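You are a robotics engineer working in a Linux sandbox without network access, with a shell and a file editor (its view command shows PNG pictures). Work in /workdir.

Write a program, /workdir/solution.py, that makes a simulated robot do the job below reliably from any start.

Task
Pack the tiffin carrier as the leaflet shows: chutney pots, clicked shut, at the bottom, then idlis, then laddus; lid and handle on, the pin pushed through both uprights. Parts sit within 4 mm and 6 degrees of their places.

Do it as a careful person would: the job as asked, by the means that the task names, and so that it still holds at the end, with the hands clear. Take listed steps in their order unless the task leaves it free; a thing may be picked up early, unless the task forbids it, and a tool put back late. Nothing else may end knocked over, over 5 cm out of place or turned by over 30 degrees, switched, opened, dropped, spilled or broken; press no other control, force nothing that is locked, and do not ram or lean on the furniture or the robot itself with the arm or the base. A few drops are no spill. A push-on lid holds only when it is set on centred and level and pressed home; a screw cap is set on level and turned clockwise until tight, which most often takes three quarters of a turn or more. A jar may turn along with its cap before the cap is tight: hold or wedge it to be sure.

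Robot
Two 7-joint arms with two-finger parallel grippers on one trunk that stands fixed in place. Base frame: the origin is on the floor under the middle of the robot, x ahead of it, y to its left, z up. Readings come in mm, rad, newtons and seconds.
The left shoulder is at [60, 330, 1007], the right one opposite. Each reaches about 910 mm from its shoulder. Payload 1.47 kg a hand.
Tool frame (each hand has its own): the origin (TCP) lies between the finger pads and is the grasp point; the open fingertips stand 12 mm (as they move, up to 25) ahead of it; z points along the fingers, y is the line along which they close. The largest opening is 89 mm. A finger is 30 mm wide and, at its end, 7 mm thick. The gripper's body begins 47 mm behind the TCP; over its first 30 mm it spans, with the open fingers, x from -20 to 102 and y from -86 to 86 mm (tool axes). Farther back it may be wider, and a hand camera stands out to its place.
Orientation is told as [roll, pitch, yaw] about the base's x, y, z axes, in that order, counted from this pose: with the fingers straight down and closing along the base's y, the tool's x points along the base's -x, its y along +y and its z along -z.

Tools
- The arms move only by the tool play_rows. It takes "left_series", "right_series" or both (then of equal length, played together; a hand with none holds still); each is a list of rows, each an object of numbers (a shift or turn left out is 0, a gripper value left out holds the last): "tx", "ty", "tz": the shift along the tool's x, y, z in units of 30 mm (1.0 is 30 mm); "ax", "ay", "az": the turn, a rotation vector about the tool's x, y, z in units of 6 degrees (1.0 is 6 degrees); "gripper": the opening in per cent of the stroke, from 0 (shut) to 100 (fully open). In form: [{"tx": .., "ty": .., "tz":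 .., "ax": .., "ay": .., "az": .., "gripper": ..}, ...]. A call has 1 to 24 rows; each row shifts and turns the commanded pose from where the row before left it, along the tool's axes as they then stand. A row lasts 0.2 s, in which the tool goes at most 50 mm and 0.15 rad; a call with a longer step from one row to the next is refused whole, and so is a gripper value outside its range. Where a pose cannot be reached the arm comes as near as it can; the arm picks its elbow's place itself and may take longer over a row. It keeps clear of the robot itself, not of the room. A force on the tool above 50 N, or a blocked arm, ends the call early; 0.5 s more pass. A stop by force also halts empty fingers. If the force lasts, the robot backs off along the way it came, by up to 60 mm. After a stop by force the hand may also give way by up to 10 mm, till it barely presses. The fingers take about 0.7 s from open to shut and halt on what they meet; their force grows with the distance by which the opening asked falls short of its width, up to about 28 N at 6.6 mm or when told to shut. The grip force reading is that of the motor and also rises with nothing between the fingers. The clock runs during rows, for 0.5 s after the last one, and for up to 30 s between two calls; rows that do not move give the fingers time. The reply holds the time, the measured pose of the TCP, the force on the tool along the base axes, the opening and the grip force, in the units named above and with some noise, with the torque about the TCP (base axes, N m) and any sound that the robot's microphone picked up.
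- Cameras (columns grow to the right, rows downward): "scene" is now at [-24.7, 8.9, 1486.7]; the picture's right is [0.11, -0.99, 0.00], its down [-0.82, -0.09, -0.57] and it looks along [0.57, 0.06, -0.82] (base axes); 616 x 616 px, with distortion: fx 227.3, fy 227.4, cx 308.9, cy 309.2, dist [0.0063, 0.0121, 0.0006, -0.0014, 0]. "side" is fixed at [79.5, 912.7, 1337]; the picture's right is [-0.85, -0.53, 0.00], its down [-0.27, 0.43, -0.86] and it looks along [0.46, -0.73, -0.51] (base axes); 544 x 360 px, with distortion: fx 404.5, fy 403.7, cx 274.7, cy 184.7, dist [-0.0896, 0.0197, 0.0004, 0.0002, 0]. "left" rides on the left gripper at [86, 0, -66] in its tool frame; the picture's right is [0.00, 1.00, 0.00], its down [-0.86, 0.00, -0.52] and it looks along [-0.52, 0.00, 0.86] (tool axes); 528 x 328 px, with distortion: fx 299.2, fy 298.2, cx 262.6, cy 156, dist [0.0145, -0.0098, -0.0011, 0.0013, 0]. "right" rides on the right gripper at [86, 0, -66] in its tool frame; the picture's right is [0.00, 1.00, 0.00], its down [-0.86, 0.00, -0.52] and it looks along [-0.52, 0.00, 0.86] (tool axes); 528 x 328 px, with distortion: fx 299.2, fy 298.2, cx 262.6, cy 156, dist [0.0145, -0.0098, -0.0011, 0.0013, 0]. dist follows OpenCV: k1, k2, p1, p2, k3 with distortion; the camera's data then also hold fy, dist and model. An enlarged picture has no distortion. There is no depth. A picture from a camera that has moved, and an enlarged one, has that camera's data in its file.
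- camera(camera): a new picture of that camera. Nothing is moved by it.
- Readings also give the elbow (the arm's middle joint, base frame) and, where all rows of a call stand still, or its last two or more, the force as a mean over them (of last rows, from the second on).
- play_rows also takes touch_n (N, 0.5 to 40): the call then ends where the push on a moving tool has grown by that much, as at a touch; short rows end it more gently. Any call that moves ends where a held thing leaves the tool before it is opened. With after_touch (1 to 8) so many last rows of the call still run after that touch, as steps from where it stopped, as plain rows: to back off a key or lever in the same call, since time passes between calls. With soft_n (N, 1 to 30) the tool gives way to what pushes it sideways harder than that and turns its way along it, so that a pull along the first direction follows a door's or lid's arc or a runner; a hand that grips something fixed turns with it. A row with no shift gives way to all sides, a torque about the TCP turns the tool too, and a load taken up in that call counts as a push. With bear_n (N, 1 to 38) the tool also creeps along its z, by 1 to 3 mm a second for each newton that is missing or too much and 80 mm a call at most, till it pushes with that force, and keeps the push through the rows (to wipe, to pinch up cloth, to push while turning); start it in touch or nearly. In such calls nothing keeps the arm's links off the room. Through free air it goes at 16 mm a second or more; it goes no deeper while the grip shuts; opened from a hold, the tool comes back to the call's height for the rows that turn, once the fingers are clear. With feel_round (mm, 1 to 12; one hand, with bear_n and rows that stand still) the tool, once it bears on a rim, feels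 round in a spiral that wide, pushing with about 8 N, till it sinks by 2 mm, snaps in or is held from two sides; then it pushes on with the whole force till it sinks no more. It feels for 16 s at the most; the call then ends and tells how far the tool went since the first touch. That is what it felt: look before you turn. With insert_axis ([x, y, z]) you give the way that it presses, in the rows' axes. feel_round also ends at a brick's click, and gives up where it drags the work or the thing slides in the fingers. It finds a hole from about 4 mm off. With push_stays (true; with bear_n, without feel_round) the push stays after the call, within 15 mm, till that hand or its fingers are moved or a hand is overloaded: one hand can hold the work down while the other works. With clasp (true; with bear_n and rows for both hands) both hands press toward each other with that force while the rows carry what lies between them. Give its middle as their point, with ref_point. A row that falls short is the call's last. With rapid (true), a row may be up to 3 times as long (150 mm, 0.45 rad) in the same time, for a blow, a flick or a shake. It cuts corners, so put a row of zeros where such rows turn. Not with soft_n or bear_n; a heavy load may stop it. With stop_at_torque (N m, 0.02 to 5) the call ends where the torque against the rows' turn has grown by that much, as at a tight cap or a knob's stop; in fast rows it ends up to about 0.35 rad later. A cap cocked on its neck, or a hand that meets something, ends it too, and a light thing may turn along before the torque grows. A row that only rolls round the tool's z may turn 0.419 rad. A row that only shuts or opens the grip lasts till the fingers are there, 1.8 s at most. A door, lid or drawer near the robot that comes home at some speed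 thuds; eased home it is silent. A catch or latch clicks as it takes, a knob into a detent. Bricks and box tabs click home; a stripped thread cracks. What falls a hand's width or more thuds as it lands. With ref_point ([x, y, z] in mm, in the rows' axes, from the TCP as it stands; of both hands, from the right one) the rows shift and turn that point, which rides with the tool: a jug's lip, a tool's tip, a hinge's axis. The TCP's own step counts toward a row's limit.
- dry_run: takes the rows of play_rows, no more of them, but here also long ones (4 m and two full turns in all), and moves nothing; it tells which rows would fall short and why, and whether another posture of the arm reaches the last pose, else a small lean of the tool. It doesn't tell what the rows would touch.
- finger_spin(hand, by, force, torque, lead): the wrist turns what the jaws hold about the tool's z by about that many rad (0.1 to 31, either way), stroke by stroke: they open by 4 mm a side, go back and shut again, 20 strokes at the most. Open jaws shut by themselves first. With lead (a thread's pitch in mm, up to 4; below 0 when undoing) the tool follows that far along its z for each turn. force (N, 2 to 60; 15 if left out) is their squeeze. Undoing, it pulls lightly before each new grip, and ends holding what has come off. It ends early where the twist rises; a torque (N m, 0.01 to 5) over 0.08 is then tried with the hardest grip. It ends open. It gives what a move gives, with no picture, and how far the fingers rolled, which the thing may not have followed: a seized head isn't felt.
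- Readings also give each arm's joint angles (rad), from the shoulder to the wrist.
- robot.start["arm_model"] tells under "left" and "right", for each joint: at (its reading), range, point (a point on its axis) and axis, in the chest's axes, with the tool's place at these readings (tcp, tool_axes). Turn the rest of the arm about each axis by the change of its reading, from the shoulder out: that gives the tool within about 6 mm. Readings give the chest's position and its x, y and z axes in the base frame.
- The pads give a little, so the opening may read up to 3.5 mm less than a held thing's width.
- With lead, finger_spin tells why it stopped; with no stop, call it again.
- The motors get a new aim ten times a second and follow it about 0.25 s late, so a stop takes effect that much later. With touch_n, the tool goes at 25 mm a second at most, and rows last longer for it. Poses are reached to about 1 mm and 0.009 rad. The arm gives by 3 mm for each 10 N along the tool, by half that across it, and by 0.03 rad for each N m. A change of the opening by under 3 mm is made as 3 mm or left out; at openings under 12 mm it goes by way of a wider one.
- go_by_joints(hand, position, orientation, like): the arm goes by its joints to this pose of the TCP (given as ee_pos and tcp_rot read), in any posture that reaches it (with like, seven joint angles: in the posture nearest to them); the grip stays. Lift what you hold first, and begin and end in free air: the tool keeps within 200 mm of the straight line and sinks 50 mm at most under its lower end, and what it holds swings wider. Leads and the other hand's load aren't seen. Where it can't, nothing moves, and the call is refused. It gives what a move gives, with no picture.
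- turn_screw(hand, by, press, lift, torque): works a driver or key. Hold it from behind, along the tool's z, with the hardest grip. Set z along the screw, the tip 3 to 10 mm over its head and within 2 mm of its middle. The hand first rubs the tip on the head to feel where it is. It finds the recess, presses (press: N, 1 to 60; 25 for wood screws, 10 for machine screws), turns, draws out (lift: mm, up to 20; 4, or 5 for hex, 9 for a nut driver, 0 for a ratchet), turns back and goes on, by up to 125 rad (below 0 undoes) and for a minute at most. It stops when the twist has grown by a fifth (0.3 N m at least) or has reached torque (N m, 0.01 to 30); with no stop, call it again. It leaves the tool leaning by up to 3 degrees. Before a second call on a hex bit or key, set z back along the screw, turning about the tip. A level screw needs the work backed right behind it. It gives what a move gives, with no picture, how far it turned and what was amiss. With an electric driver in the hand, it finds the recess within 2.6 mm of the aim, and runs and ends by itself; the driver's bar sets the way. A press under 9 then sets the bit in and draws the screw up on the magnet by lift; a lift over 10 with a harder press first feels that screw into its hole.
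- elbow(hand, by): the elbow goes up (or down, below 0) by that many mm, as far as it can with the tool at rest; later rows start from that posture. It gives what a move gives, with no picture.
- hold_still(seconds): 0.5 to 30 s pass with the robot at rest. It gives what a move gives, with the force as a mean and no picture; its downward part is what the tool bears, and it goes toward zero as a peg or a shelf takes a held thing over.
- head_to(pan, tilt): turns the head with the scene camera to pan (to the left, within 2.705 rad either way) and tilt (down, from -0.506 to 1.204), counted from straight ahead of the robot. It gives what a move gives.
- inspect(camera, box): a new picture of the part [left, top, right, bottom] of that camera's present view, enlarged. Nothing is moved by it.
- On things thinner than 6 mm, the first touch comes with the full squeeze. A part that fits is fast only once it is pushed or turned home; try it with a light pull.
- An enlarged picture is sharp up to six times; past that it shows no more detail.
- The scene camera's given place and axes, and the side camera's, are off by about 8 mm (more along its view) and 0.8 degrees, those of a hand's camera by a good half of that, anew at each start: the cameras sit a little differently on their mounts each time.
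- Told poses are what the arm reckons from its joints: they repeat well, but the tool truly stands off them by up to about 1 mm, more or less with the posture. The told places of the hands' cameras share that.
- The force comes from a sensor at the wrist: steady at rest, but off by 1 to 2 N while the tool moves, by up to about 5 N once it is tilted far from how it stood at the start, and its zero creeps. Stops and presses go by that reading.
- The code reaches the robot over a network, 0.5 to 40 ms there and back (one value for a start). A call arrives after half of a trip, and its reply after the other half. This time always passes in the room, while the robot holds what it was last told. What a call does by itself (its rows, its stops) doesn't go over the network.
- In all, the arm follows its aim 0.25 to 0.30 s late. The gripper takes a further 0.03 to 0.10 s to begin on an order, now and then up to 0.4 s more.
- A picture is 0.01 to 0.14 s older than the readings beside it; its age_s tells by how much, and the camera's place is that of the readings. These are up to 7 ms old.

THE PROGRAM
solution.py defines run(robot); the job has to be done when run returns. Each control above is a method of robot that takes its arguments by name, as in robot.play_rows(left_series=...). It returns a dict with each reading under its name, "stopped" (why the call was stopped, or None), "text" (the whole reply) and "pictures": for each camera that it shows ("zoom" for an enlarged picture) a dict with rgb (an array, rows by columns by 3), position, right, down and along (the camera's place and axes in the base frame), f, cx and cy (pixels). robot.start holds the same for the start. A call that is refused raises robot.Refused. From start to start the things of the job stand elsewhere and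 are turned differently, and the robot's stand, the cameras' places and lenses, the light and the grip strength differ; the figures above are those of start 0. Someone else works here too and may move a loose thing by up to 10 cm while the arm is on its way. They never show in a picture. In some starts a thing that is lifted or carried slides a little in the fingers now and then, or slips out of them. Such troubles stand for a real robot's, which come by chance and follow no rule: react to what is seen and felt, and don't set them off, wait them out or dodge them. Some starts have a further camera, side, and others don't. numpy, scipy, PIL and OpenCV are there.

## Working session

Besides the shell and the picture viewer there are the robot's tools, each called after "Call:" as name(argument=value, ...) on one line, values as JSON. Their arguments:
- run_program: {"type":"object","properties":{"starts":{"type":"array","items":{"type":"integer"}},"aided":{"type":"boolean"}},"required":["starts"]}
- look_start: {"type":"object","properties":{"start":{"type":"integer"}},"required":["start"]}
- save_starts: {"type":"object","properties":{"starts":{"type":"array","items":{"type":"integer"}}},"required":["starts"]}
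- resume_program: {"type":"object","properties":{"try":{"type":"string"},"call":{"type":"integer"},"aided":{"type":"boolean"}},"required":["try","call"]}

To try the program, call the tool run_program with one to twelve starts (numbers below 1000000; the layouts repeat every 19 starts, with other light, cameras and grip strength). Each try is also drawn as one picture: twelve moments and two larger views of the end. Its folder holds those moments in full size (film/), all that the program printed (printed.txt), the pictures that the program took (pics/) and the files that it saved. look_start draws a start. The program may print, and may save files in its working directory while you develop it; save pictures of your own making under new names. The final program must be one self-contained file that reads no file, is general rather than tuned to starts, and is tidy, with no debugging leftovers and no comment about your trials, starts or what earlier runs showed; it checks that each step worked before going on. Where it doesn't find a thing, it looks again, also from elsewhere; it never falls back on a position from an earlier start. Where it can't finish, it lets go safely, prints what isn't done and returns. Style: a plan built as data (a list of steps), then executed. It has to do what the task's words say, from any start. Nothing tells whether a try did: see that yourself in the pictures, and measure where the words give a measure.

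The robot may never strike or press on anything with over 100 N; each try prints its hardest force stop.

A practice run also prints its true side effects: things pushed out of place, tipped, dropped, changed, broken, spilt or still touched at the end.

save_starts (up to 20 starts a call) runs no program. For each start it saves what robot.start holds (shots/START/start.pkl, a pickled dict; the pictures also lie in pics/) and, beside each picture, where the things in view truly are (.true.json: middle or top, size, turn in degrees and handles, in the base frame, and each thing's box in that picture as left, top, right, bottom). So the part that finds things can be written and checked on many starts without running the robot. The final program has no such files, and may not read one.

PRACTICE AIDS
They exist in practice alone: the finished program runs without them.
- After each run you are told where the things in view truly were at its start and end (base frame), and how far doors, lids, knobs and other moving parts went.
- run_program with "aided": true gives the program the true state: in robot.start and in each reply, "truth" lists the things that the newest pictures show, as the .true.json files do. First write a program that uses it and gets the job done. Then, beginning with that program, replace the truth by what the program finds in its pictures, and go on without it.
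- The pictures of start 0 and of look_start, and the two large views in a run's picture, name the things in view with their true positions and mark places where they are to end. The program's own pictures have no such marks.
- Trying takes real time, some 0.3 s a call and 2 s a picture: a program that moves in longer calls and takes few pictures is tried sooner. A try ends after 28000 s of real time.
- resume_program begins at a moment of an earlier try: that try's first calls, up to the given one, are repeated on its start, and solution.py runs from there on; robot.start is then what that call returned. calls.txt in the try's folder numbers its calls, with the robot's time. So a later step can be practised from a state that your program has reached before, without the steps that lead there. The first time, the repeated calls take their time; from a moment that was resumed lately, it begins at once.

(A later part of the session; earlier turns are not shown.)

```bash
cd /workdir; cat src/b_shapes.py; cat dev/harness.py; cat dev/build.sh dev/sub.py dev/sum.py dev/lg.sh
```

```text
# ---------------------------------------------------------------- the parts

TIN_OUTER, TIN_INNER, TIN_HEIGHT, TIN_FLOOR, TIN_PITCH = 58.5, 55.7, 48.0, 4.0, 44.0
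FRAME_DISC, FRAME_FLOOR, FRAME_HEIGHT = 60.0, 4.0, 180.0
UPRIGHT, UPRIGHT_THICKNESS, HOLE_HEIGHT = 62.0, 3.0, 162.5
POT_RADIUS, POT_HEIGHT, CAP_RADIUS, CAP_HEIGHT = 22.0, 30.0, 24.85, 9.0
LID_RADIUS, KNOB_RADIUS, LID_HEIGHT = 58.7, 24.0, 19.0
BAR_HEIGHT, BAR_RADIUS = 50.0, 9.2
PIN_KNOB, PIN_TIP = 12.0, 162.0                # along the pin from the middle of its knob
LADDU_RADIUS, LADDU_HEIGHT = 19.0, 35.0
TRAY, TRAY_FLOOR, WALL_HEIGHT = np.array([121.0, 76.0, 12.0]), 4.0, 420.0
LEAFLET = np.array([150.0, 211.0, 260.0])      # how far it leans back, half its width, its height


def stroke(*corners, weight=1.0, spacing=1.5):
    """Outline samples along straight lines; each row is a point, a direction and a weight."""
    corners = np.array(corners, float)
    lines = np.diff(corners, axis=0)
    lengths = np.linalg.norm(lines, axis=1)
    counts = np.maximum(np.round(lengths / spacing), 1).astype(int)
    line = np.repeat(np.arange(len(lines)), counts)
    share = (np.arange(len(line)) - (np.cumsum(counts) - counts)[line] + 0.5) / counts[line]
    return np.column_stack([corners[line] + share[:, None] * lines[line], unit(lines)[line], weight * (lengths / counts)[line]])


def circle(radius, z, spacing=2.0):
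    angles = np.linspace(0, 2 * np.pi, max(12, int(2 * np.pi * radius / spacing)), endpoint=False)
    return np.column_stack([radius * np.cos(angles), radius * np.sin(angles), np.full_like(angles, z)])


def ring(radius, z, weight=1.0):
    points = circle(radius, z)
    return np.column_stack([points, np.cross(UP, points) / radius, np.full(len(points), 2.0 * weight)])


def facing(samples, eye, sign=1):
    """The samples on that side of a round thing which faces the eye (or, with sign -1, faces away)."""
    flat = samples[:, :2]
    return samples[sign * np.sum(flat * (eye[:2] - flat), 1) > 0]


def beside_drum(samples, eye, radius, top):
    """The samples that an upright drum about the origin does not hide."""
    points = samples[:, :3]
    way = (eye - points)[:, :2] * np.clip((top - points[:, 2:]) / np.maximum(eye[2] - points[:, 2:], 1e-3), 0, 1)
    along = np.clip(-np.sum(points[:, :2] * way, 1) / (np.sum(way ** 2, 1) + 1e-9), 0, 1)
    return samples[(np.linalg.norm(points[:, :2] + along[:, None] * way, axis=1) > radius) | (points[:, 2] > top)]


def through_mouth(samples, eye, radius, top):
    """The samples that are seen through the round mouth of a vessel."""
    points = samples[:, :3]
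    crossing = points + (eye - points) * (top - points[:, 2:]) / (eye[2] - points[:, 2:])
    return samples[np.linalg.norm(crossing[:, :2], axis=1) < radius]


def contour(cloud, eye, weight=1.0):
    """The silhouette of a convex solid."""
    ahead = unit(cloud.mean(0) - eye)
    right = unit(np.cross(ahead, np.eye(3)[np.abs(ahead).argmin()]))
    rays = cloud - eye
    flat = 1e3 * np.column_stack([rays @ right, rays @ np.cross(ahead, right)]) / (rays @ ahead)[:, None]
    order = cv2.convexHull(flat.astype(np.float32), returnPoints=False).ravel()
    return stroke(*cloud[np.append(order, order[0])], weight=weight)


def slab(corners, thickness, eye, weight=1.0):
    """The visible edges of a convex plate; thickness is the vector from one face to the other."""
    front, thickness = np.array(corners, float), np.array(thickness, float)
    edges = np.roll(front, -1, 0) - front
    outward = np.cross(edges, thickness)
    outward *= np.sign(np.sum(outward * (front - front.mean(0)), 1))[:, None]
    side_seen = np.sum(outward * (eye - front), 1) > 0
    rows = []
    for face, normal in ((front, -thickness), (front + thickness, thickness)):
        face_seen = normal @ (eye - face[0]) > 0
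        rows += [stroke(a, a + edge, weight=weight) for a, edge, seen in zip(face, edges, side_seen) if seen or face_seen]
    return np.vstack(rows + [stroke(a, a + thickness, weight=weight)
                             for a, seen in zip(front, side_seen | np.roll(side_seen, 1)) if seen])


def drum(radius, bottom, top, spacing=4.0):
    """Points on the wall of an upright drum."""
    return np.vstack([circle(radius, z, spacing) for z in np.linspace(bottom, top, int((top - bottom) / spacing) + 2)])


def roller(radius, first, last, z=0.0):
    """Points on the wall of a drum that lies along x."""
    return drum(radius, first, last, 2.5)[:, ::-1] + z * UP


def block(low, high, spacing=4.0):
    """Points that fill a box."""
    axes = [np.linspace(a, b, int(abs(b - a) / spacing) + 2) for a, b in zip(low, high)]
    return np.stack(np.meshgrid(*axes), -1).reshape(-1, 3)


def bun(radius, height, fullness):
    """Points on a round piece of food."""
    levels = [circle(1.0, np.sin(a), 0.17) * [np.cos(a) ** fullness, np.cos(a) ** fullness, 1]
              for a in np.linspace(-1.5, 1.5, 19)]
    return np.vstack(levels) * [radius, radius, height / 2] + height / 2 * UP


def lathe(*profile):
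    """Points on a round thing whose profile runs through these radii and heights."""
    corners = np.array(profile, float)
    between = np.vstack([corners, (corners[1:] + corners[:-1]) / 2])
    return np.vstack([circle(radius, z, 3.0) for radius, z in between])


def rounded_rectangle(half_x, half_y, radius, z):
    angles = np.radians(np.arange(7.5, 360, 15))
    arcs = np.column_stack([np.cos(angles), np.sin(angles)])
    flat = np.sign(arcs) * [half_x - radius, half_y - radius] + radius * arcs
    return np.column_stack([flat, np.full(len(flat), z)])


def rim_outline(eye):
    return np.vstack([ring(TIN_OUTER - 0.3, TIN_HEIGHT), facing(ring(TIN_INNER - 0.2, TIN_HEIGHT, 0.7), eye),
                      facing(ring(TIN_INNER - 0.2, TIN_HEIGHT - 0.9, 0.7), eye, -1)])


def lug_outline(eye):
    plates = [slab([[sx * 58.5, y, 24], [sx * 67, y, 24], [sx * 67, y, 40], [sx * 58.5, y, 40]], [0, 1.6, 0], eye)
              for sx in (-1, 1) for y in (-11.0, 9.4)]
    samples = beside_drum(np.vstack(plates), eye, TIN_OUTER, TIN_HEIGHT)
    return samples[(samples[:, 2] > 39.9) | (np.abs(samples[:, 0]) > 66.9)]


def tin_outline(eye):
    floor = through_mouth(np.vstack([ring(53.0, 3.6, 0.5), ring(TIN_INNER, 6.0, 0.5)]), eye, TIN_INNER, TIN_HEIGHT)
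    return np.vstack([rim_outline(eye), floor, facing(ring(57.0, 6.2, 0.7), eye), lug_outline(eye)])


def upright_outline(eye, above=FRAME_FLOOR):
    """The frame's two uprights, from that height up."""
    profile = [(-8, above), (8, above), (8, 173), (3, FRAME_HEIGHT), (-3, FRAME_HEIGHT), (-8, 173)]
    samples = np.vstack([slab([[x - UPRIGHT_THICKNESS / 2, y, z] for y, z in profile], [UPRIGHT_THICKNESS, 0, 0], eye)
                         for x in (-UPRIGHT, UPRIGHT)])
    samples[:, 6] *= np.where(samples[:, 2] > 172.0, 2.0, 0.35)
    return samples[samples[:, 2] > above + 0.1]


def disc_outline(_eye):
    return ring(FRAME_DISC, FRAME_FLOOR)


def frame_outline(eye):
    return np.vstack([disc_outline(eye), upright_outline(eye)])


def pot_outline(eye):
    wall = contour(SOLIDS["pot"][0], eye)
    wall[wall[:, 2] < POT_HEIGHT - 0.1, 6] *= 0.5
    chutney = through_mouth(ring(20.3, 24.7, 0.7), eye, POT_RADIUS - 1.0, POT_HEIGHT)
    return np.vstack([wall, facing(ring(POT_RADIUS - 1.0, POT_HEIGHT), eye), chutney])


def cap_outline(eye):
    return np.vstack([contour(SOLIDS["cap"][0], eye), facing(ring(CAP_RADIUS, CAP_HEIGHT - 1.0, 0.3), eye),
                      ring(20.0, CAP_HEIGHT, 0.4)])


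def lid_outline(eye):
    edge = beside_drum(ring(LID_RADIUS, 6.0), eye, KNOB_RADIUS, LID_HEIGHT)
    return np.vstack([edge, ring(KNOB_RADIUS - 1.1, LID_HEIGHT), facing(ring(KNOB_RADIUS, 10.0, 0.5), eye)])


def plate_outline(_eye):
    """The top of the handle's plate with its two slots."""
    def oblong(x0, x1, y, weight):
        return stroke(*[[x, side * y, 3.0] for x, side in ((x0, -1), (x1, -1), (x1, 1), (x0, 1), (x0, -1))], weight=weight)

    return np.vstack([oblong(-69, 69, 15, 1.0), oblong(59.4, 64.6, 9, 1.5), oblong(-64.6, -59.4, 9, 1.5)])


def handle_outline(eye):
    return np.vstack([plate_outline(eye), contour(SOLIDS["handle"][1], eye)])


def shaft_outline(eye):
    samples = contour(SOLIDS["pin"][1], eye)
    return samples[samples[:, 0] > PIN_KNOB + 4]


def pin_outline(eye):
    return np.vstack([contour(SOLIDS["pin"][0], eye, 2.0), shaft_outline(eye)])


def tray_outline(_eye):
    corners = rounded_rectangle(*TRAY[:2], 18.0, TRAY[2])
    return stroke(*corners, corners[0], spacing=3.0)


def leaflet_outline(_eye):
    back, side, top = LEAFLET
    return stroke([back / 3, -side, top / 3], [0, -side, 0], [0, side, 0], [back / 3, side, top / 3], spacing=4.0)


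def silhouette(kind):
    return lambda eye: contour(SOLIDS[kind][0], eye)


SOLIDS = {
    "frame": [drum(FRAME_DISC, 0, FRAME_FLOOR)]
    + [block([x - 1.5, -8, 0], [x + 1.5, 8, FRAME_HEIGHT]) for x in (-UPRIGHT, UPRIGHT)],
    "tin": [np.vstack([drum(TIN_OUTER, 0, TIN_HEIGHT), drum(TIN_INNER, 20, TIN_HEIGHT, 3.0)])]
    + [block([x, -11, 24], [x + 8, 11, 40]) for x in (-67, 59)],
    "pot": [np.vstack([drum(POT_RADIUS, 24, POT_HEIGHT, 2.0), drum(POT_RADIUS, 3.5, 20), circle(18.5, 0)])],
    "cap": [drum(CAP_RADIUS, 0, CAP_HEIGHT - 1.0, 2.0)],
    "idli": [lathe((16.6, 0), (23.4, 6.5), (23.6, 14), (21.5, 17.7), (11.2, 22.9))],
    "laddu": [bun(LADDU_RADIUS, LADDU_HEIGHT, 0.76)],
    "lid": [np.vstack([drum(LID_RADIUS, 0, 6), circle(42, 9, 5)]), drum(KNOB_RADIUS, 10, LID_HEIGHT)],
    "handle": [block([-69, -15, 0], [69, 15, 3]), roller(BAR_RADIUS, -30, 30, BAR_HEIGHT)]
    + [block([x - 2, -12, 3], [x + 2, 12, BAR_HEIGHT]) for x in (-44, 44)],
    "pin": [roller(7.6, -PIN_KNOB, PIN_KNOB),
            np.vstack([roller(2.3, PIN_KNOB, PIN_TIP - 4), roller(0.6, PIN_TIP - 0.1, PIN_TIP)])],
    "tray": [tray_outline(None)[:, :3]],
    "wall": [block([-400, 0, 0], [400, 0, WALL_HEIGHT], 12.0)],
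    "leaflet": [block([0, -1, 0], [1, 1, 0], 0.04) @ [LEAFLET * [1, 0, 1], LEAFLET * [0, 1, 0], [0, 0, 0]]],
}
OUTLINES = {
    "frame": frame_outline, "tin": tin_outline, "pot": pot_outline, "cap": cap_outline,
    "idli": silhouette("idli"), "laddu": silhouette("laddu"), "lid": lid_outline, "handle": handle_outline,
    "pin": pin_outline, "tray": tray_outline, "leaflet": leaflet_outline,
}
TWO_PARTS = {"tin": (rim_outline, lug_outline), "frame": (disc_outline, upright_outline)}
FOOD = ("idli", "laddu")
SMALL = ("pot", "cap", *FOOD)
ROUND = (*SMALL, "lid")


def finger_boxes(opening):
    """The moving parts of the gripper in the tool frame, each as its lowest and highest corner."""
    half, tip = opening / 2, tip_ahead(opening)
    parts = [(15.5, half, half + 6.7, tip - 40, tip), (8, half, half + 14, tip - 40, tip - 7),
             (14, half - 4, half + 17, tip - 56, tip - 38), (10, half, half + 28, tip - 66, tip - 52),
             (6, half, half + 46, tip - 84, tip - 62)]
    return np.array([[[-x, min(side * y0, side * y1), z0], [x, max(side * y0, side * y1), z1]]
                     for x, y0, y1, z0, z1 in parts for side in (-1, 1)])


BODY_BOXES = np.array([                        # the rest of the hand: body, flange, camera, its stalk, cable box
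    [[-24, -52, -70], [29.5, 52, -49]], [[-27, -50, -90], [31, 50, -70]], [[-32, -48, -115], [33.5, 48, -90]],
    [[-38, -46, -290], [38, 46, -115]], [[72, -15, -104], [110, 15, -65]], [[33, -12, -130], [85, 12, -88]],
    [[-59, -16, -120], [-33, 16, -83]]])


def finger_outline(opening):
    """The silhouette of the two fingertips, as their own camera sees it."""
    half, tip = opening / 2, tip_ahead(opening)

    def plate(half_x, radius, end, y0, y1):
        flat = rounded_rectangle(half_x, 30.0, radius, 0.0)
        return np.vstack([np.column_stack([flat[:, 0], np.full(len(flat), y), flat[:, 1] + end - 30]) for y in (y0, y1)])

    def outline(eye):
        rows = []
        for side in (-1, 1):
            rubber = contour(plate(15.0, 3.0, tip - 1, side * half, side * (half + 1.5)), eye)
            metal = contour(plate(16.0, 4.0, tip, side * (half + 1.5), side * (half + 6.5)), eye)
            rows.append(rubber[(np.abs(rubber[:, 1]) < half + 0.1) & (rubber[:, 2] > tip - 25)])
            rows.append(metal[(np.abs(metal[:, 1]) > half + 1.6) & (metal[:, 2] > tip - 14)])
        return np.vstack(rows)

    return outline



# ======== development only ========
import re,pickle,time,sys,os,traceback
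np.set_printoptions(precision=1,suppress=True,linewidth=200)
LOG=open('log.txt','w'); VIEWS=[]; STATE={}; KIN=[]
def log(*a): print(*a,file=LOG,flush=True)
def dump(name,v):
    pickle.dump(dict(rgb=v.rgb.astype(np.uint8),C=v.camera.p,R=v.camera.R,tC=v.told.p,tR=v.told.R,f=v.f,c=v.centre,tool=(v.tool.p,v.tool.R) if v.tool is not None else None,opening=v.opening,table=v.table,clear=v.clear,fits=getattr(v,'fits',{}),world=getattr(v,'world',None),truth=getattr(v,'truth',None),args=getattr(v,'args',None)),open(name+'.pkl','wb'))
def snap(job): return [(t.kind,t.pose.p.copy(),t.pose.R.copy(),t.packed) for t in job.world.things] if job.world else None
def flush():
    os.makedirs('v',exist_ok=True)
    for v in VIEWS: dump('v/%03d'%v.n,v)
    del VIEWS[:]; pickle.dump(dict(calls=KIN,start={k:v for k,v in STATE['job'].eyes.robot.start.items() if k!='pictures'}),open('kin.pkl','wb'))
class Spy:
    def __init__(s,r): s.r=r; s.start=r.start; s.Refused=r.Refused; s.n=0; s.truth=None; s.t=0
    def __getattr__(s,name):
        def f(**k):
            s.n+=1; r=getattr(s.r,name)(**k); s.t=r.get('t',s.t)
            if 'truth' in r: s.truth=r['truth']
            t=[l[:75] for l in r['text'].split('\n') if not l.startswith(('left_','right_','chest','head','t:','left joints','right joints','hardest press','stops so far'))]
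            t=[re.sub(r'\((left|right) hand\): |the force on the tool changed by as much.*','',l) for l in t]
            h='left' if 'left_series' in k or k.get('hand')=='left' else 'right' if 'right_series' in k or k.get('hand')=='right' else None
            o={a:b for a,b in k.items() if 'series' not in a}
            if h: KIN.append(dict(n=s.n,name=name,h=h,rows=k.get(h+'_series'),q=r[h+'_joint angles'],elbow=r[h+'_elbow'],p=r[h+'_ee_pos'],rot=r[h+'_tcp_rot'],stopped=r['stopped']))
            if h: log(s.n,name[:4],h[0],len(k.get(h+'_series',[])),o or '','t',r['t'],np.array(r[h+'_ee_pos']),np.degrees(r[h+'_tcp_rot'])[::-1],'F',np.array(r[h+'_force']),'w',r[h+'_width'],r[h+'_gripper_force'],'E%d,%d,%d'%tuple(r[h+'_elbow']),t or '')
            elif name=='hold_still': log(s.n,'hold',r['left_force'],r['left_gripper_force'],r['right_force'],r['right_gripper_force'],t or '')
            elif name!='inspect': log(s.n,name,o)
            return r
        return f
_take=Eyes.take
def take(s,camera,box=None,**k):
    v=_take(s,camera,box,**k); v.n=s.robot.n; v.fits={}; v.truth=s.robot.truth; v.world=snap(STATE['job']); VIEWS.append(v); log(v.n,'PIC',camera); return v
Eyes.take=take
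_bh=Eyes.by_hand
def bh(s,arm,*a,**k):
    v=_bh(s,arm,*a,**k); log(v.n,'PIC aim',v.tool.p-arm.aim.p); return v
Eyes.by_hand=bh
_fit=fit
def versus(p,name):
    T=STATE['job'].eyes.robot.truth
    if not T: return ''
    T=T['things'] if isinstance(T,dict) else T; q=p([74.5,0,0]) if name[:3] in('pin','sha') else p.p
    t=min(T,key=lambda t:np.linalg.norm(np.array([*t['centre'][:2],t['foot_top_z'][0]])-q)); e=q-[*t['centre'][:2],t['foot_top_z'][0]]
    return f"ERR {t['name'].split()[-1]} {e} {wrap(p.yaw-t['yaw'],180):.0f} tilt {t['tilt']}" if np.linalg.norm(e)<25 else ''
def fit(views,outline,pose,freedom,reach=2.5,leeway=0.6,pivot=None):
    p,su,sh=_fit(views,outline,pose,freedom,reach,leeway,pivot); name=getattr(outline,'__name__',None) or outline.func.__name__
    if not {'scan','in_fingers'}&{f.name for f in traceback.extract_stack(limit=6)}:
        log('    fit',name[:-8] or name,p.p,'yaw %.1f tilt %.1f'%(p.yaw,p.tilt),'d',p.p-pose.p,'sup %.2f share %.2f'%(su,sh),versus(p,name))
        for v in views:
            if hasattr(v,'fits'): v.fits[name,sys._getframe(1).f_code.co_name]=p(outline(p.inverse()(v.camera.p))[:,:3])
    return p,su,sh
_if=in_fingers
def in_fingers(view,kind,pose,pivot):
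    p,su=_if(view,kind,pose,pivot); view.fits[kind+'_held','']=p(OUTLINES[kind](p.inverse()(view.camera.p))[:,:3])
    view.args=dict(kind=kind,pose=(pose.p,pose.R),pivot=(pivot.p,pivot.R),out=(p.p,p.R))
    log('    held',kind,'moved',pivot.R.T@(p.p-pose.p),'turn',np.degrees(pivot.R.T@Rotation.from_matrix(p.R@pose.R.T).as_rotvec()),'sure %.2f'%su,versus(p,kind),'WAS',versus(pose,kind)[4:]); return p,su
_ck=Job._near_seat
def ck(s,step):
    r=_ck(s,step); thing=s.placed[step]
    T=s.eyes.robot.truth; w=s.world; seat=w.seat(step)
    msg=['  CHECK' if step is STATE['step'] else '  check',step.name,'seen',seat.inverse()(thing.pose.p)]
    if T:
        T=T['things'] if isinstance(T,dict) else T; F=[t for t in T if 'frame' in t['name']]; q=thing.pose([74.5,0,0]) if step.kind=='pin' else thing.pose.p
        at=lambda t:np.array([*t['centre'][:2],t['foot_top_z'][0]]); t=min(T,key=lambda t:np.linalg.norm(at(t)-q))
        if F:
            f=standing(at(F[0]),w.frame.pose.yaw+wrap(F[0]['yaw']-w.frame.pose.yaw,180)); msg+=['TRUE',(f*step.spot).inverse()(at(t)),'yaw %.1f'%wrap(t['yaw']-f.yaw,180),'tilt',t['tilt']]
    log(*msg,'' if r else 'FAR'); return r
Job._near_seat=ck
_feel=Arm.feel
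def feel(s,*a,**k):
    r=_feel(s,*a,**k); log('    short %.1f'%r); return r
Arm.feel=feel
_pm=plan_move
def plan_move(world,arms,thing,place):
    t=time.process_time(); m=_pm(world,arms,thing,place)
    log('  plan',thing.kind,thing.pose.p,m and (m.arm.side,tool_angles(thing.pose*m.grasp),tool_angles(place*m.spin*m.grasp),round(m.cost,1)),round(time.process_time()-t,1),'s'); return m
Plan=plan_move
_co=attempt
def attempt(job,step,after_trouble):
    STATE['job']=job; STATE['step']=step; r=job.eyes.robot; k=ALL.index(step); log('=====',k,step.name,'try',job.tries[step],'call',r.n,'t',r.t,'cpu',round(time.process_time()))
    if job.world and not job.tries[step]: pickle.dump(dict(things=snap(job),shut=[t.shut for t in job.world.things],placed={ALL.index(a):job.world.things.index(b) for a,b in job.placed.items()},top=job.world.top,mounting={k:(m.p,m.R) for k,m in job.eyes.mounting.items()},tint=job.eyes.tint,head=(job.eyes.head.p,job.eyes.head.R),lenses={k:{a:(np.zeros(np.shape(b),bool) if a=='rgb' else b) for a,b in l.items()} for k,l in job.eyes.lenses.items()},call=r.n,arms=[(a.shoulder,a.sense) for a in job.arms]),open('state%02d.pkl'%k,'wb'))
    try: return _co(job,step,after_trouble)
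    finally: flush()
ALL=list(PLAN); FAULTS=(Trouble,)
_ti=Trouble.__init__
def ti(s,*a): _ti(s,*a); log('!!! TROUBLE',*a)
Trouble.__init__=ti
_run=run
def run(robot):
    robot=Spy(robot)
    if not RESUME:
        if STOP: del PLAN[STOP:]
        return _run(robot)
    job=Job(robot); d=pickle.load(open(RESUME,'rb')); k=int(RESUME[-6:-4])
    job.world=World(d['top']); job.world.things=[Thing(a,Pose(p,R),b) for a,p,R,b in d['things']]
    job.eyes.mounting={c:Pose(*m) for c,m in d['mounting'].items()}; job.eyes.tint=d['tint']; job.eyes.head=Pose(*d['head']); job.eyes.lenses=d['lenses']
    for t,b in zip(job.world.things,d.get('shut') or [t.kind=='pot' and k>8 for t in job.world.things]): t.shut=b
    job.placed={ALL[a]:job.world.things[b] for a,b in d.get('placed',{}).items()}; job.done=set(ALL[:k])
    print([s.name for s in carry_out(job,PLAN[:STOP or None])])
#!/bin/bash
# build.sh [clean | STOP [RESUME]]
cd /workdir
python3 - "$@" <<'P'
import sys,glob
s='\n'.join(open(f).read().rstrip('\n')+'\n\n' for f in sorted(glob.glob('src/*.py'))).rstrip('\n')+'\n'
a=sys.argv[1:]
if a[:1]!=['clean']:
    s+=open('dev/harness.py').read()+f"STOP={a[0] if a else 0}; RESUME={(a[1] if len(a)>1 else None)!r}\n"
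compile(s,'s','exec'); open('solution.py','w').write(s); print(s.count('\n'),'lines')
P
def sub(f,a,b):
    f='/workdir/'+(f if '/' in f else 'src/'+f); s=open(f).read(); assert s.count(a)==1,(f,s.count(a),a); open(f,'w').write(s.replace(a,b))
import sys,glob,re,os
# sum.py RUNPREFIX : troubles and large errors
for d in sorted(glob.glob(f'/workdir/runs/{sys.argv[1]}*')):
    L=open(d+'/log.txt').read().split('\n'); step=None; out=[]; last=0; worst=[]
    for l in L:
        if l.startswith('====='): step=l.split()[1]; t=l.split(' t ')[-1]
        m=re.match(r'(\d+) ',l); last=m.group(1) if m else last
        if 'TROUBLE' in l: out.append(f'   [{step}@{last}] '+l[12:110])
        m=re.search(r'CHECK (.*) seen \[(.*?)\](?: TRUE \[(.*?)\])?',l)
        if m:
            s=[float(x) for x in m.group(2).split()]; tr=[float(x) for x in m.group(3).split()] if m.group(3) else None
            if tr and step=='20': tr[0]-=74.5
            f=lambda a:'%.1f'%((a[0]**2+a[1]**2)**.5)
            worst.append(f"{step}:{f(s)}"+(f"/{f(tr)}" if tr and step not in '678' else ''))
    print(os.path.basename(d),'last step',step,t); print('  ',' '.join(worst)); print('\n'.join(out)) if out else 0
#!/bin/bash
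# lg.sh RUN_START fromstep [maxlines]
awk -v s="$2" '/^=====/{on=($2==s)} on' /workdir/runs/$1/log.txt | sed -e 's/  */ /g; s/\[ /[/g; s/ \]/]/g; s/'"'touch_n': "'/T/; s/ tilt 0\.0//; s/ tilt 0$//; s/ share/ sh/' | grep -v ' PIC ' | cut -c1-${4:-170} | head -${3:-60}
```

```bash
cd /workdir; cat src/c_sight.py src/d_scan.py
```

```text
# ---------------------------------------------------------------- pictures

def sample(image, spots):
    """The image's values at these pixels, interpolated; 0 outside of it."""
    flat = np.asarray(spots, np.float32).reshape(-1, 2)
    rows = -(-len(flat) // 1024)
    padded = np.resize(flat, (rows, 1024, 2))
    values = cv2.remap(image, padded[..., 0], padded[..., 1], cv2.INTER_LINEAR)
    return values.reshape(rows * 1024, -1)[:len(flat)].reshape(spots.shape[:-1] + image.shape[2:])


def edge_tensor(rgb, sigma):
    """Per pixel, how the colour changes along x, along both and along y, in units of the picture's grain."""
    smooth = cv2.GaussianBlur(np.log(rgb + 12.0), (0, 0), sigma)
    dx, dy = cv2.Sobel(smooth, -1, 1, 0), cv2.Sobel(smooth, -1, 0, 1)
    tensor = np.dstack([(a * b).sum(-1) for a, b in ((dx, dx), (dx, dy), (dy, dy))])
    energy = (tensor[..., 0] + tensor[..., 2])[rgb.max(-1) > 0]
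    return tensor / np.float32(max(np.median(energy), 0.004 / sigma ** 2))


def chroma(rgb):
    """Logarithms of red against green, of blue against green, and of green."""
    light = np.log(cv2.GaussianBlur(rgb, (0, 0), 1.0) + 4.0)
    return np.dstack([light[..., 0] - light[..., 1], light[..., 2] - light[..., 1], light[..., 1]])


def table_colour(pictures):
    """The commonest greenish colour in these pictures: the table's, as their camera shows it."""
    colours = np.vstack([chroma(rgb)[::3, ::3].reshape(-1, 3) for rgb in pictures])
    colours = colours[(colours[:, 0] < -0.02) & (np.abs(colours[:, 1] + 0.2) < 0.3) & (colours[:, 2] > 3.3)]
    counts, *edges = np.histogram2d(colours[:, 0], colours[:, 1], 100, [[-0.8, 0.2]] * 2)
    peak = np.unravel_index(cv2.GaussianBlur(counts, (0, 0), 2.0).argmax(), counts.shape)
    middle = [edge[index] for edge, index in zip(edges, peak)]
    return np.median(colours[np.linalg.norm(colours[:, :2] - middle, axis=1) < 0.08], 0)


COLOURS = {                                    # tests on the chroma, counted from the table's
    "table": lambda r, b, g: (np.abs(r) < 0.095) & (np.abs(b) < 0.13) & (g > -1.2),
    "cap": lambda r, b, g: (r > 0.75) & (b > -0.2),
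    "laddu": lambda r, b, g: (r > 0.36) & (b < -0.4),
    "pot": lambda r, b, g: (r < 0.07) & (b + r < -0.17) & (b < -0.1),
    "tray": lambda r, b, g: (b > 0.25) & (b - r > 0.25),
    "pale": lambda r, b, g: (np.abs(r - 0.24) < 0.15) & (np.abs(b - 0.1) < 0.2) & (g > -0.6),
    "black": lambda r, b, g: ((np.abs(r - 0.2) < 0.15) & (np.abs(b - 0.14) < 0.18)) * np.clip(-2.0 * g, 0, 1),
}


class View:
    """An undistorted picture with its camera's pose (x right, y down, z along)."""

    def __init__(self, picture, mounting=None, table=None):
        u, _, v = np.linalg.svd(np.array([picture["right"], picture["down"], picture["along"]], float).T)
        self.told = Pose(picture["position"], u @ v)
        self.camera = self.told * mounting if mounting else self.told
        self.f, self.centre = picture["f"], np.array([picture["cx"], picture["cy"]])
        self.rgb = np.asarray(picture["rgb"], np.float32)
        self.table, self.tool, self.opening = table, None, None
        self.clear = np.zeros(self.rgb.shape[:2], np.uint8)
        self.clear[3:-3, 3:-3] = 1
        self.tensors = {}

    def pixels(self, points):
        local = (np.asarray(points, float) - self.camera.p) @ self.camera.R
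        return self.centre + self.f * local[..., :2] / np.maximum(local[..., 2:], 1.0)

    def grain(self, place):
        """How many mm a pixel covers at that place."""
        return max((place - self.camera.p) @ self.camera.R[:, 2], 30.0) / self.f

    def on_plane(self, pixels, z):
        """Where the rays through these pixels meet the level plane at height z."""
        flat = (np.asarray(pixels, float) - self.centre) / self.f
        rays = np.concatenate([flat, np.ones_like(flat[..., :1])], -1) @ self.camera.R.T
        return self.camera.p + rays * (z - self.camera.p[2]) / rays[..., 2:]

    def from_above(self, chart, z, image=None):
        """The picture redrawn on a chart, true for what lies at height z; black where unseen."""
        image = self.rgb if image is None else image.astype(np.float32)
        fineness = chart.scale / self.grain(chart.place(np.array(chart.shape[::-1]) / 2, z))
        image = cv2.GaussianBlur(image, (0, 0), 0.4 * fineness) if fineness > 1.3 else image
        return sample(image, self.pixels(chart.grid(z)))

    def tints(self):
        """The chroma counted from the table's, and the brightness from that of the table nearby."""
        r, b, g = np.moveaxis(chroma(self.rgb) - self.table, -1, 0)
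        bare = np.float32(COLOURS["table"](r, b, g))
        light, share = (cv2.blur(cv2.blur(layer, (91, 91)), (61, 61)) for layer in (g * bare, bare))
        return r, b, g - light / (share + 0.005)

    def coloured(self, name):
        return np.float32(COLOURS[name](*self.tints)) * self.clear

    def hide(self, solids, margin=1.0):
        """Leaves out what these convex solids cover, and a margin round them."""
        for cloud in solids:
            hull = cv2.convexHull(np.clip(self.pixels(cloud), -5000, 5000).astype(np.int32))
            cv2.fillConvexPoly(self.clear, hull, 0)
            cv2.polylines(self.clear, [hull], True, 0, 1 + int(2 * margin / self.grain(cloud.mean(0))))

    def without(self, solids, margin=1.0):
        """A copy of the view in which these solids are left out."""
        twin = copy.copy(self)
        twin.clear = self.clear.copy()
        twin.hide(solids, margin)
        return twin

    def confine(self, cloud):
        """Leaves out all that lies round these points."""
        hull = cv2.convexHull(np.clip(self.pixels(cloud), -5000, 5000).astype(np.int32))
        self.clear &= cv2.fillConvexPoly(np.zeros_like(self.clear), hull, 1)

    def shows(self, points):
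        return sample(self.clear, self.pixels(points)) > 0

    def contrast(self, spots, normals, sigma):
        """How strongly an edge runs through these pixels, across these directions."""
        if sigma not in self.tensors:
            self.tensors[sigma] = edge_tensor(self.rgb, sigma)
        xx, xy, yy = np.moveaxis(sample(self.tensors[sigma], spots), -1, 0)
        across = np.maximum(xx * normals[..., 0] ** 2 + 2 * xy * normals.prod(-1) + yy * normals[..., 1] ** 2, 0)
        along = np.maximum(xx + yy - across, 0)
        return np.maximum(np.sqrt(across) - 0.8 * np.sqrt(along), 0)

    def trace(self, points, directions):
        """Pixels of outline samples, and the unit normals there."""
        spots = self.pixels(points)
        ahead = self.pixels(points + 0.05 * directions) - spots + 1e-9
        return spots, unit(ahead[..., ::-1] * [1, -1])


class Chart:
    """A grid over the table: columns run along x, rows along y."""

    def __init__(self, low, high, scale):
        self.low, self.scale = np.array(low[:2], float), scale
        self.shape = tuple(np.ceil((np.array(high[:2]) - self.low) / scale).astype(int)[::-1])

    @staticmethod
    def around(place, radius, scale):
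        return Chart(np.array(place[:2]) - radius, np.array(place[:2]) + radius, scale)

    def place(self, cell, z):
        flat = self.low + self.scale * np.asarray(cell, float)
        return np.concatenate([flat, np.full_like(flat[..., :1], z)], -1)

    def grid(self, z):
        return self.place(np.dstack(np.meshgrid(np.arange(self.shape[1]), np.arange(self.shape[0]))), z)


def disc_kernel(radius):
    size = 2 * int(round(radius)) + 1
    return cv2.getStructuringElement(cv2.MORPH_ELLIPSE, (size, size))


# ---------------------------------------------------------------- fitting outlines

ON_TABLE = (20, 20, 0, 0, 0, 10)               # how freely a fit may shift (mm) and turn (degrees)
UNTURNED = (20, 20, 0, 0, 0, 0)


def search(view, outline, poses, shifts=((0, 0, 0),), step=1.5):
    """Of these poses, each shifted in all these ways, the one at which an outline lies on the most edges."""
    sigma = min((1.0, 1.6, 2.5, 4.0, 6.5), key=lambda s: abs(s - 0.55 * step / view.grain(poses[0].p)))
    shifts, best = np.array(shifts, float), (-1.0, poses[0])
    for start in poses:
        samples = outline(start.inverse()(view.camera.p))
        samples = samples[::1 + len(samples) // 200]
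        points = start(samples[:, :3])
        spots = view.pixels(points + shifts[:, None])
        normals = view.trace(points, samples[:, 3:6] @ start.R.T)[1]
        found = np.where(sample(view.clear, spots) > 0, np.tanh(view.contrast(spots, normals, sigma) / 3.0), 0.15)
        scores = found @ samples[:, 6] / (samples[:, 6].sum() + 1e-6)
        if scores.max() > best[0]:
            best = (scores.max(), start.shifted(shifts[scores.argmax()]))
    return best[1]


def spun(pose, turn, step=2.0):
    """The pose turned about its own z, by up to that much either way."""
    return [Pose(pose.p, pose.R @ turned(yaw)) for yaw in step * np.arange(-(turn // step), turn // step + 1)]


def square(reach, step, axes=((1, 0, 0), (0, 1, 0))):
    """Shifts that cover a square, or as many dimensions as there are axes."""
    ticks = step * np.arange(-round(reach / step), round(reach / step) + 1)
    return np.array(list(itertools.product(ticks, repeat=len(axes)))) @ np.array(axes, float)


def nearest_edges(view, samples, pose, reach):
    """For each outline sample: its pixel, its normal, how far off the edge lies, and how clear that edge is."""
    spots, normals = view.trace(pose(samples[:, :3]), samples[:, 3:6] @ pose.R.T)
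    offsets = np.arange(-np.ceil(reach) - 0.5, np.ceil(reach) + 0.6, 0.5)
    profile = view.contrast(spots[:, None] + offsets[:, None] * normals[:, None], normals[:, None], 1.0)
    before, here, after = profile[:, :-2], profile[:, 1:-1], profile[:, 2:]
    peaks = np.where((here > before) & (here >= after), np.tanh(here / 3.0) ** 2, 0.0)
    pick = (np.arange(len(spots)), (peaks * (1 + 0.1 * np.log1p(here)) / (1 + (offsets[1:-1] / reach) ** 2 * 2)).argmax(1))
    fine = 0.25 * (before[pick] - after[pick]) / np.minimum(before[pick] - 2 * here[pick] + after[pick], -1e-6)
    return spots, normals, offsets[1:-1][pick[1]] + np.clip(fine, -0.25, 0.25), peaks[pick]


def fit(views, outline, pose, freedom, reach=2.5, leeway=0.6, pivot=None):
    """Draws an outline onto the nearest edges in these views. Freedom is told in the axes of the pivot, or the pose.

    Returns the pose, the share of the outline in view that lies on edges, and the share that is in view.
    """
    free, pivot = np.flatnonzero(freedom), pivot or pose
    from_pivot = pivot.inverse() * pose
    spread, values = np.array(freedom, float)[free], np.zeros(len(free))

    def moved(change):
        full = np.zeros(6)
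        full[free] = change
        return pivot * Pose(full[:3], Rotation.from_rotvec(full[3:], degrees=True).as_matrix()) * from_pivot

    for span in (reach, reach, reach / 2, leeway, leeway, leeway):
        now, tally = moved(values), np.zeros(3)
        probes = [moved(values + 0.05 * axis) for axis in np.eye(len(free))]
        normal_matrix, pull = np.diag(spread ** -2.0), -values / spread ** 2
        for view in views:
            samples = outline(now.inverse()(view.camera.p))
            tally[2] += samples[:, 6].sum()
            samples = samples[view.shows(now(samples[:, :3]))]
            if len(samples) == 0:
                continue
            grain = view.grain(now(samples[:, :3]).mean(0))
            width = max(span / grain, 1.0)
            spots, normals, offsets, clarity = nearest_edges(view, samples, now, 1.5 * width)
            slopes = np.column_stack([np.sum((view.pixels(p(samples[:, :3])) - spots) * normals, 1) / 0.05 for p in probes])
            weights = samples[:, 6] * clarity / (1 + (1.5 * offsets / width) ** 2) * grain ** 2 / 1.5
            normal_matrix += slopes.T @ (weights[:, None] * slopes)
            pull += slopes.T @ (weights * offsets)
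            tally[:2] += [samples[:, 6] @ (clarity * (np.abs(offsets) <= max(width, 1.4))), samples[:, 6].sum()]
        values = values + np.linalg.solve(normal_matrix, pull)
    return moved(values), tally[0] / (tally[1] + 1e-6), tally[1] / (tally[2] + 1e-6)


# ---------------------------------------------------------------- calibration

def speckle(view, chart, z):
    """The table's fine texture from above, and where it is seen."""
    seen = (view.from_above(chart, z, view.coloured("table")) > 0.5).astype(np.uint8)
    seen = cv2.erode(cv2.morphologyEx(seen, cv2.MORPH_CLOSE, disc_kernel(1)), disc_kernel(3)).astype(np.float32)
    light = np.log(view.from_above(chart, z).sum(-1) + 3.0) * seen

    def mean(sigma):
        return cv2.GaussianBlur(light, (0, 0), sigma) / (cv2.GaussianBlur(seen, (0, 0), sigma) + 1e-3)

    return np.clip(mean(0.9) - mean(4.0), -0.05, 0.05) * seen, seen


def same_spots(first, second, reach, half=22):
    """Pairs of chart cells at which two speckle images show the same patch."""
    pairs, edge = [], half + reach
    for row, column in itertools.product(*(range(edge, n - edge, 32) for n in first[0].shape)):
        patch = np.s_[row - half:row + half + 1, column - half:column + half + 1]
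        if min(first[1][patch].mean(), second[1][patch].mean()) < 0.9:
            continue
        surround = second[0][row - edge:row + edge + 1, column - edge:column + edge + 1]
        match = cv2.matchTemplate(surround, first[0][patch], cv2.TM_CCOEFF_NORMED)
        _, best, _, (u, v) = cv2.minMaxLoc(match)
        if best > 0.35 and 0 < min(u, v) and max(u, v) < 2 * reach:
            below = np.array([match[v, u - 1], match[v - 1, u]])
            above = np.array([match[v, u + 1], match[v + 1, u]])
            peak = np.array([u, v]) + 0.5 * (below - above) / (below - 2 * best + above)
            pairs.append([[column, row], peak - reach + [column, row]])
    return np.array(pairs, float).reshape(-1, 2, 2)


def fingertips_seen(view, first_time):
    """The point between the fingertips, in the axes of the camera that shows them."""
    outline, pose = finger_outline(view.opening), view.tool
    if first_time:
        pose = search(view, outline, [pose], square(12, 1.5, view.camera.R.T))
    pose, support, _ = fit([view], outline, pose, (20, 20, 20, 0, 0, 0), reach=1.5, leeway=0.3)
    if support < 0.5:
        raise Trouble("a hand camera does not show its fingers clearly")
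    return view.camera.inverse()(pose([0, 0, tip_ahead(view.opening)]))


def align(pairs, target, apply, guess, spread, reach, radius=260.0):
    """Finds the values for which the pairs of views agree on the table round target.

    apply(values) sets the views' cameras accordingly and returns the table's height.
    """
    def misfit(values):
        z = apply(values)
        gaps = [(a.on_plane(here, z) - b.on_plane(there, z))[:, :2].ravel() for a, b, here, there in links]
        return np.concatenate(gaps + [values / spread])

    chart, height, links = Chart.around(target, radius, 1.15), apply(guess), []
    textures = {view: speckle(view, chart, height) for view in set(itertools.chain(*pairs))}
    for a, b in pairs:
        spots = chart.place(same_spots(textures[a], textures[b], reach), height)
        if len(spots) > 3:
            links.append((a, b, a.pixels(spots[:, 0]), b.pixels(spots[:, 1])))
    if len(links) < 4:
        raise Trouble("too little of the table was seen to calibrate a camera")
    for scale in (6.0, 2.0, 0.7):
        guess = least_squares(misfit, guess, loss="cauchy", f_scale=scale).x
    if np.median(np.abs(misfit(guess))) > 1.0:
        raise Trouble("the views of the table do not agree")
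    return guess


def calibrate_hand(views, fingers, target):
    """How a hand camera sits on its mount, and the table's height.

    The view of the fingers fixes the camera's place; views of one spot from several sides fix its turn.
    """
    def apply(values):
        turn = Rotation.from_rotvec(values[:3] / 300.0).as_matrix()
        for view in [*views, fingers]:
            view.camera = view.told * Pose(truly - turn @ seen, turn)
        return target[2] + values[3]

    truly, found = fingers.told.inverse()(fingers.tool([0, 0, tip_ahead(fingers.opening)])), np.zeros(4)
    for reach in (20, 4):
        seen = fingertips_seen(fingers, first_time=reach > 4)
        found = align(list(itertools.combinations(views, 2)), target, apply, found, 10.0, reach)
        height = apply(found)
    return fingers.told.inverse() * fingers.camera, height


def calibrate_head(tiles, views, target):
    """How the head camera sits on its mount, from what it shares with calibrated views."""
    def apply(values):
        for tile in tiles:
            tile.camera = tile.told * Pose(values[:3], Rotation.from_rotvec(values[3:] / 600.0).as_matrix())
        return target[2]

    found = np.zeros(6)
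    for reach in (36, 4):
        found = align(list(itertools.product(tiles, views)), target, apply, found, 8.0, reach, 520.0)
    apply(found)
    return tiles[0].told.inverse() * tiles[0].camera
# ---------------------------------------------------------------- finding things

@dataclass(eq=False)
class Thing:
    kind: str
    pose: Pose
    packed: bool = False                       # it is part of the carrier
    shut: bool = False                         # a pot whose cap has clicked

    @property
    def solids(self):
        return [self.pose(cloud) for cloud in SOLIDS[self.kind]]

    @property
    def footprint(self):
        return cv2.convexHull(np.vstack(self.solids)[:, :2].astype(np.float32))

    def gap_to(self, place):
        """How far a place lies outside of the thing, seen from above."""
        return -cv2.pointPolygonTest(self.footprint, (float(place[0]), float(place[1])), True)


@dataclass(frozen=True)
class Sign:
    """The patch of colour that gives a kind of thing away."""
    colour: str
    half_size: tuple                           # a radius, or half a length and half a width
    height: float
    count: int = 1                             # how many such things there are
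    yaws: tuple = (0,)                         # how the patch may be turned
    doubt: tuple = (8.0, 0.0)                  # how far off (mm, degrees) the patch may tell the pose
    origin: tuple = (0, 0, 0)                  # the thing's origin, from the table under the patch
    sure: float = 0.5                          # the share of its outline that has to lie on edges


SIGNS = {
    "leaflet": Sign("pale", (16, LEAFLET[1]), 0, yaws=tuple(range(-30, 31, 3)), doubt=(10, 4), origin=(-16, 0, 0), sure=0.4),
    "tray": Sign("tray", TRAY[:2], TRAY[2], yaws=tuple(range(0, 180, 6)), doubt=(8, 4), sure=0.2),
    "tin": Sign("pale", (56,), TIN_HEIGHT, 3, doubt=(12, 90)),
    "lid": Sign("pale", (58,), 6, doubt=(12, 0), sure=0.55),
    "frame": Sign("pale", (60,), FRAME_FLOOR, doubt=(12, 90), sure=0.55),
    "cap": Sign("cap", (25,), 5, 3),
    "laddu": Sign("laddu", (19,), 21, 3, origin=(0, 0, TRAY_FLOOR)),
    "pot": Sign("pot", (20,), POT_HEIGHT, 3, doubt=(5, 0), sure=0.25),
    "idli": Sign("pale", (24,), 16, 3, origin=(0, 0, TRAY_FLOOR), sure=0.65),
    "handle": Sign("black", (30, 10), BAR_HEIGHT, yaws=tuple(range(0, 180, 10)), doubt=(21, 12), sure=0.45),
    "pin": Sign("black", (9,), 16, doubt=(9, 180), origin=(0, 0, 16), sure=0.5),
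}


def colour_chart(views, chart, colour, z):
    """Where that colour lies at height z, and where any of the views sees."""
    seen = np.array([view.from_above(chart, z, view.clear) for view in views])
    found = np.array([view.from_above(chart, z, view.coloured(colour)) for view in views])
    return found.sum(0) / (seen.sum(0) + 1e-3) * seen.max(0), seen.max(0)


def table_top(views, z):
    """The corners of the table's top, as far as the views show it."""
    chart = Chart([100, -900], [1000, 900], 4.0)
    green = (colour_chart(views, chart, "table", z)[0] > 0.5).astype(np.uint8)
    patches = cv2.findContours(cv2.morphologyEx(green, cv2.MORPH_OPEN, disc_kernel(2)),
                               cv2.RETR_EXTERNAL, cv2.CHAIN_APPROX_NONE)[0]
    if not patches:
        raise Trouble("the table is not in sight")
    hull = cv2.convexHull(max(patches, key=cv2.contourArea))
    return chart.place(hull[:, 0], z)


def patches(views, sign, top, most):
    """Poses over the table at which a patch of the sign's colour and shape shows, the best first."""
    chart, z = Chart(top.min(0) - 40, top.max(0) + 40, 2.0 if min(sign.half_size) < 15 else 3.0), top[0, 2]
    found, seen = colour_chart(views, chart, sign.colour, z + sign.height)
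    ticks = chart.scale * np.arange(-(n := int(np.linalg.norm(sign.half_size) / chart.scale) + 5), n + 1)
    cells, scores = np.dstack(np.meshgrid(ticks, ticks)), []
    for yaw in sign.yaws:
        flat = np.abs(cells @ turned(yaw)[:2, :2])
        outside = (np.linalg.norm(flat, axis=-1, keepdims=True) if len(sign.half_size) == 1 else flat) - sign.half_size
        inner, outer = (cv2.filter2D(found, -1, kernel) / np.maximum(cv2.filter2D(seen, -1, kernel), 0.6 * kernel.sum())
                        for kernel in (np.float32(outside.max(-1) < 0), np.float32(np.abs(outside.max(-1) - 7) < 5)))
        scores.append(inner - 0.7 * outer)
    over_table = cv2.fillConvexPoly(np.zeros(chart.shape, np.uint8), np.int32((top[:, :2] - chart.low) / chart.scale), 1)
    away_from_ends = cv2.erode(over_table, np.ones((1 + 2 * int(sign.height / chart.scale), 1)))
    best, poses = np.max(scores, 0) * away_from_ends, []
    while len(poses) < most and best.max() > 0.2:
        row, column = np.unravel_index(best.argmax(), best.shape)
        yaw = sign.yaws[np.argmax([score[row, column] for score in scores])]
        poses.append(standing(chart.place([column, row], z), yaw) * Pose(sign.origin))
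        cv2.circle(best, (int(column), int(row)), int(1.3 * max(sign.half_size) / chart.scale), 0, -1)
    return poses


def best_view(views, points):
    return max(views, key=lambda view: view.shows(points).mean() / view.grain(points.mean(0)) ** 0.2)


def colour_share(views, kind, pose):
    """How much of the thing's telling patch has its colour, as far as it is in view."""
    sign = SIGNS[kind]
    spots = pose(0.6 * square(1.0, 0.25) * [sign.half_size[0], sign.half_size[-1], 0] + sign.height * UP - sign.origin)
    coloured = sum(sample(view.coloured(sign.colour), view.pixels(spots)).sum() for view in views)
    return (coloured + 1) / (sum(view.shows(spots).sum() for view in views) + 1)


def centre(views, outline, pose, reach):
    """Fits a round outline that lies within reach of that pose, at its height."""
    view, step = best_view(views, pose(outline(1e4 * UP)[:, :3])), float(np.clip(reach / 5, 1.5, 3.0))
    shifts = square(reach, step)
    pose = search(view, outline, [pose], shifts[np.linalg.norm(shifts, axis=1) < reach + 4.0], step)
    pose = search(view, outline, [pose], square(step, step / 3), step / 3)
    return fit(views, outline, pose, UNTURNED, step / 1.5)


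def locate(views, kind, pose, reach, turn):
    """Measures a thing that lies within reach (mm) and turn (degrees) of that pose; also returns how sure that is."""
    outline, view = OUTLINES[kind], best_view(views, pose(np.vstack(SOLIDS[kind])[::10]))
    step = float(np.clip(reach / 5, 1.5, 3.0))
    if kind in ROUND:
        pose, support, share = centre(views, outline, pose, reach)
    elif kind in TWO_PARTS:
        pose, support, _ = centre(views, TWO_PARTS[kind][0], pose, reach)
        if support < 0.4:
            return pose, 0.0
        pose, support, share = fit(views, outline, search(view, TWO_PARTS[kind][1], spun(pose, turn)), ON_TABLE, 1.5)
    else:
        pose, support, share = fit(views, outline, search(view, outline, spun(pose, turn), square(reach, step), step), ON_TABLE)
    return pose, support * min(1.0, 4 * share * len(views), 4 * colour_share(views, kind, pose))


def in_fingers(view, kind, pose, pivot):
    """Measures a held thing, which may have slid or have turned about the pivot's y; also returns how sure that is."""
    outline, freedom = OUTLINES[kind], np.array([3, 1, 3, 1, 8, 1]) * (1, 1, 1, kind == "tin", 1, kind not in ROUND)
    pitches = [pivot * Pose([0, 0, 0], turned(pitch=pitch)) * pivot.inverse() * pose for pitch in range(-24, 25, 4)]
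    far = search(view, outline, pitches, square(9.0, 1.5, [pivot.R[:, 0], UP]))
    unmoved, near, far = (fit([view], outline, start, free, 1.5, 0.4, pivot) for start, free in (
        (pose, freedom * (1, 1, 0, 1, kind not in SMALL, 1)), (pose, freedom), (far, freedom)))
    moved = far if far[1] > near[1] + 0.05 else near
    slight = abs((moved[0] * pose.inverse())(pivot.p)[2] - pivot.p[2]) < 2.0 and moved[0].angle_to(pose) < 3.0
    found, support, _ = unmoved if slight or moved[1] < unmoved[1] + (0.06 if kind in SMALL else 0.15) else moved
    return found, support * min(1.0, 4 * colour_share([view], kind, found))


def scan(views, top, wanted, known=()):
    """The things that the views show over top, besides the known ones; wanted tells how many of each kind."""
    def vacant(pose):
        return all(other.gap_to(pose.p) > 0 for other in [*known, *things]
                   if other.kind != "tray" and (other.kind != "tin" or kind not in SMALL))

    things = []
    for kind, count in wanted.items():
        sign = SIGNS[kind]
        guesses = patches(views, sign, top, count + (5 if sign.colour in ("pale", "black") else 1)) if count else []
        found = [locate(views, kind, guess, *sign.doubt) for guess in guesses if vacant(guess)]
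        for pose, sureness in sorted(found, key=lambda candidate: -candidate[1]):
            if sureness > sign.sure and count and vacant(pose):
                things.append(Thing(kind, pose))
                count -= 1
                for view in views if kind == "leaflet" else ():
                    view.hide(things[-1].solids, 3.0)
    return things
```

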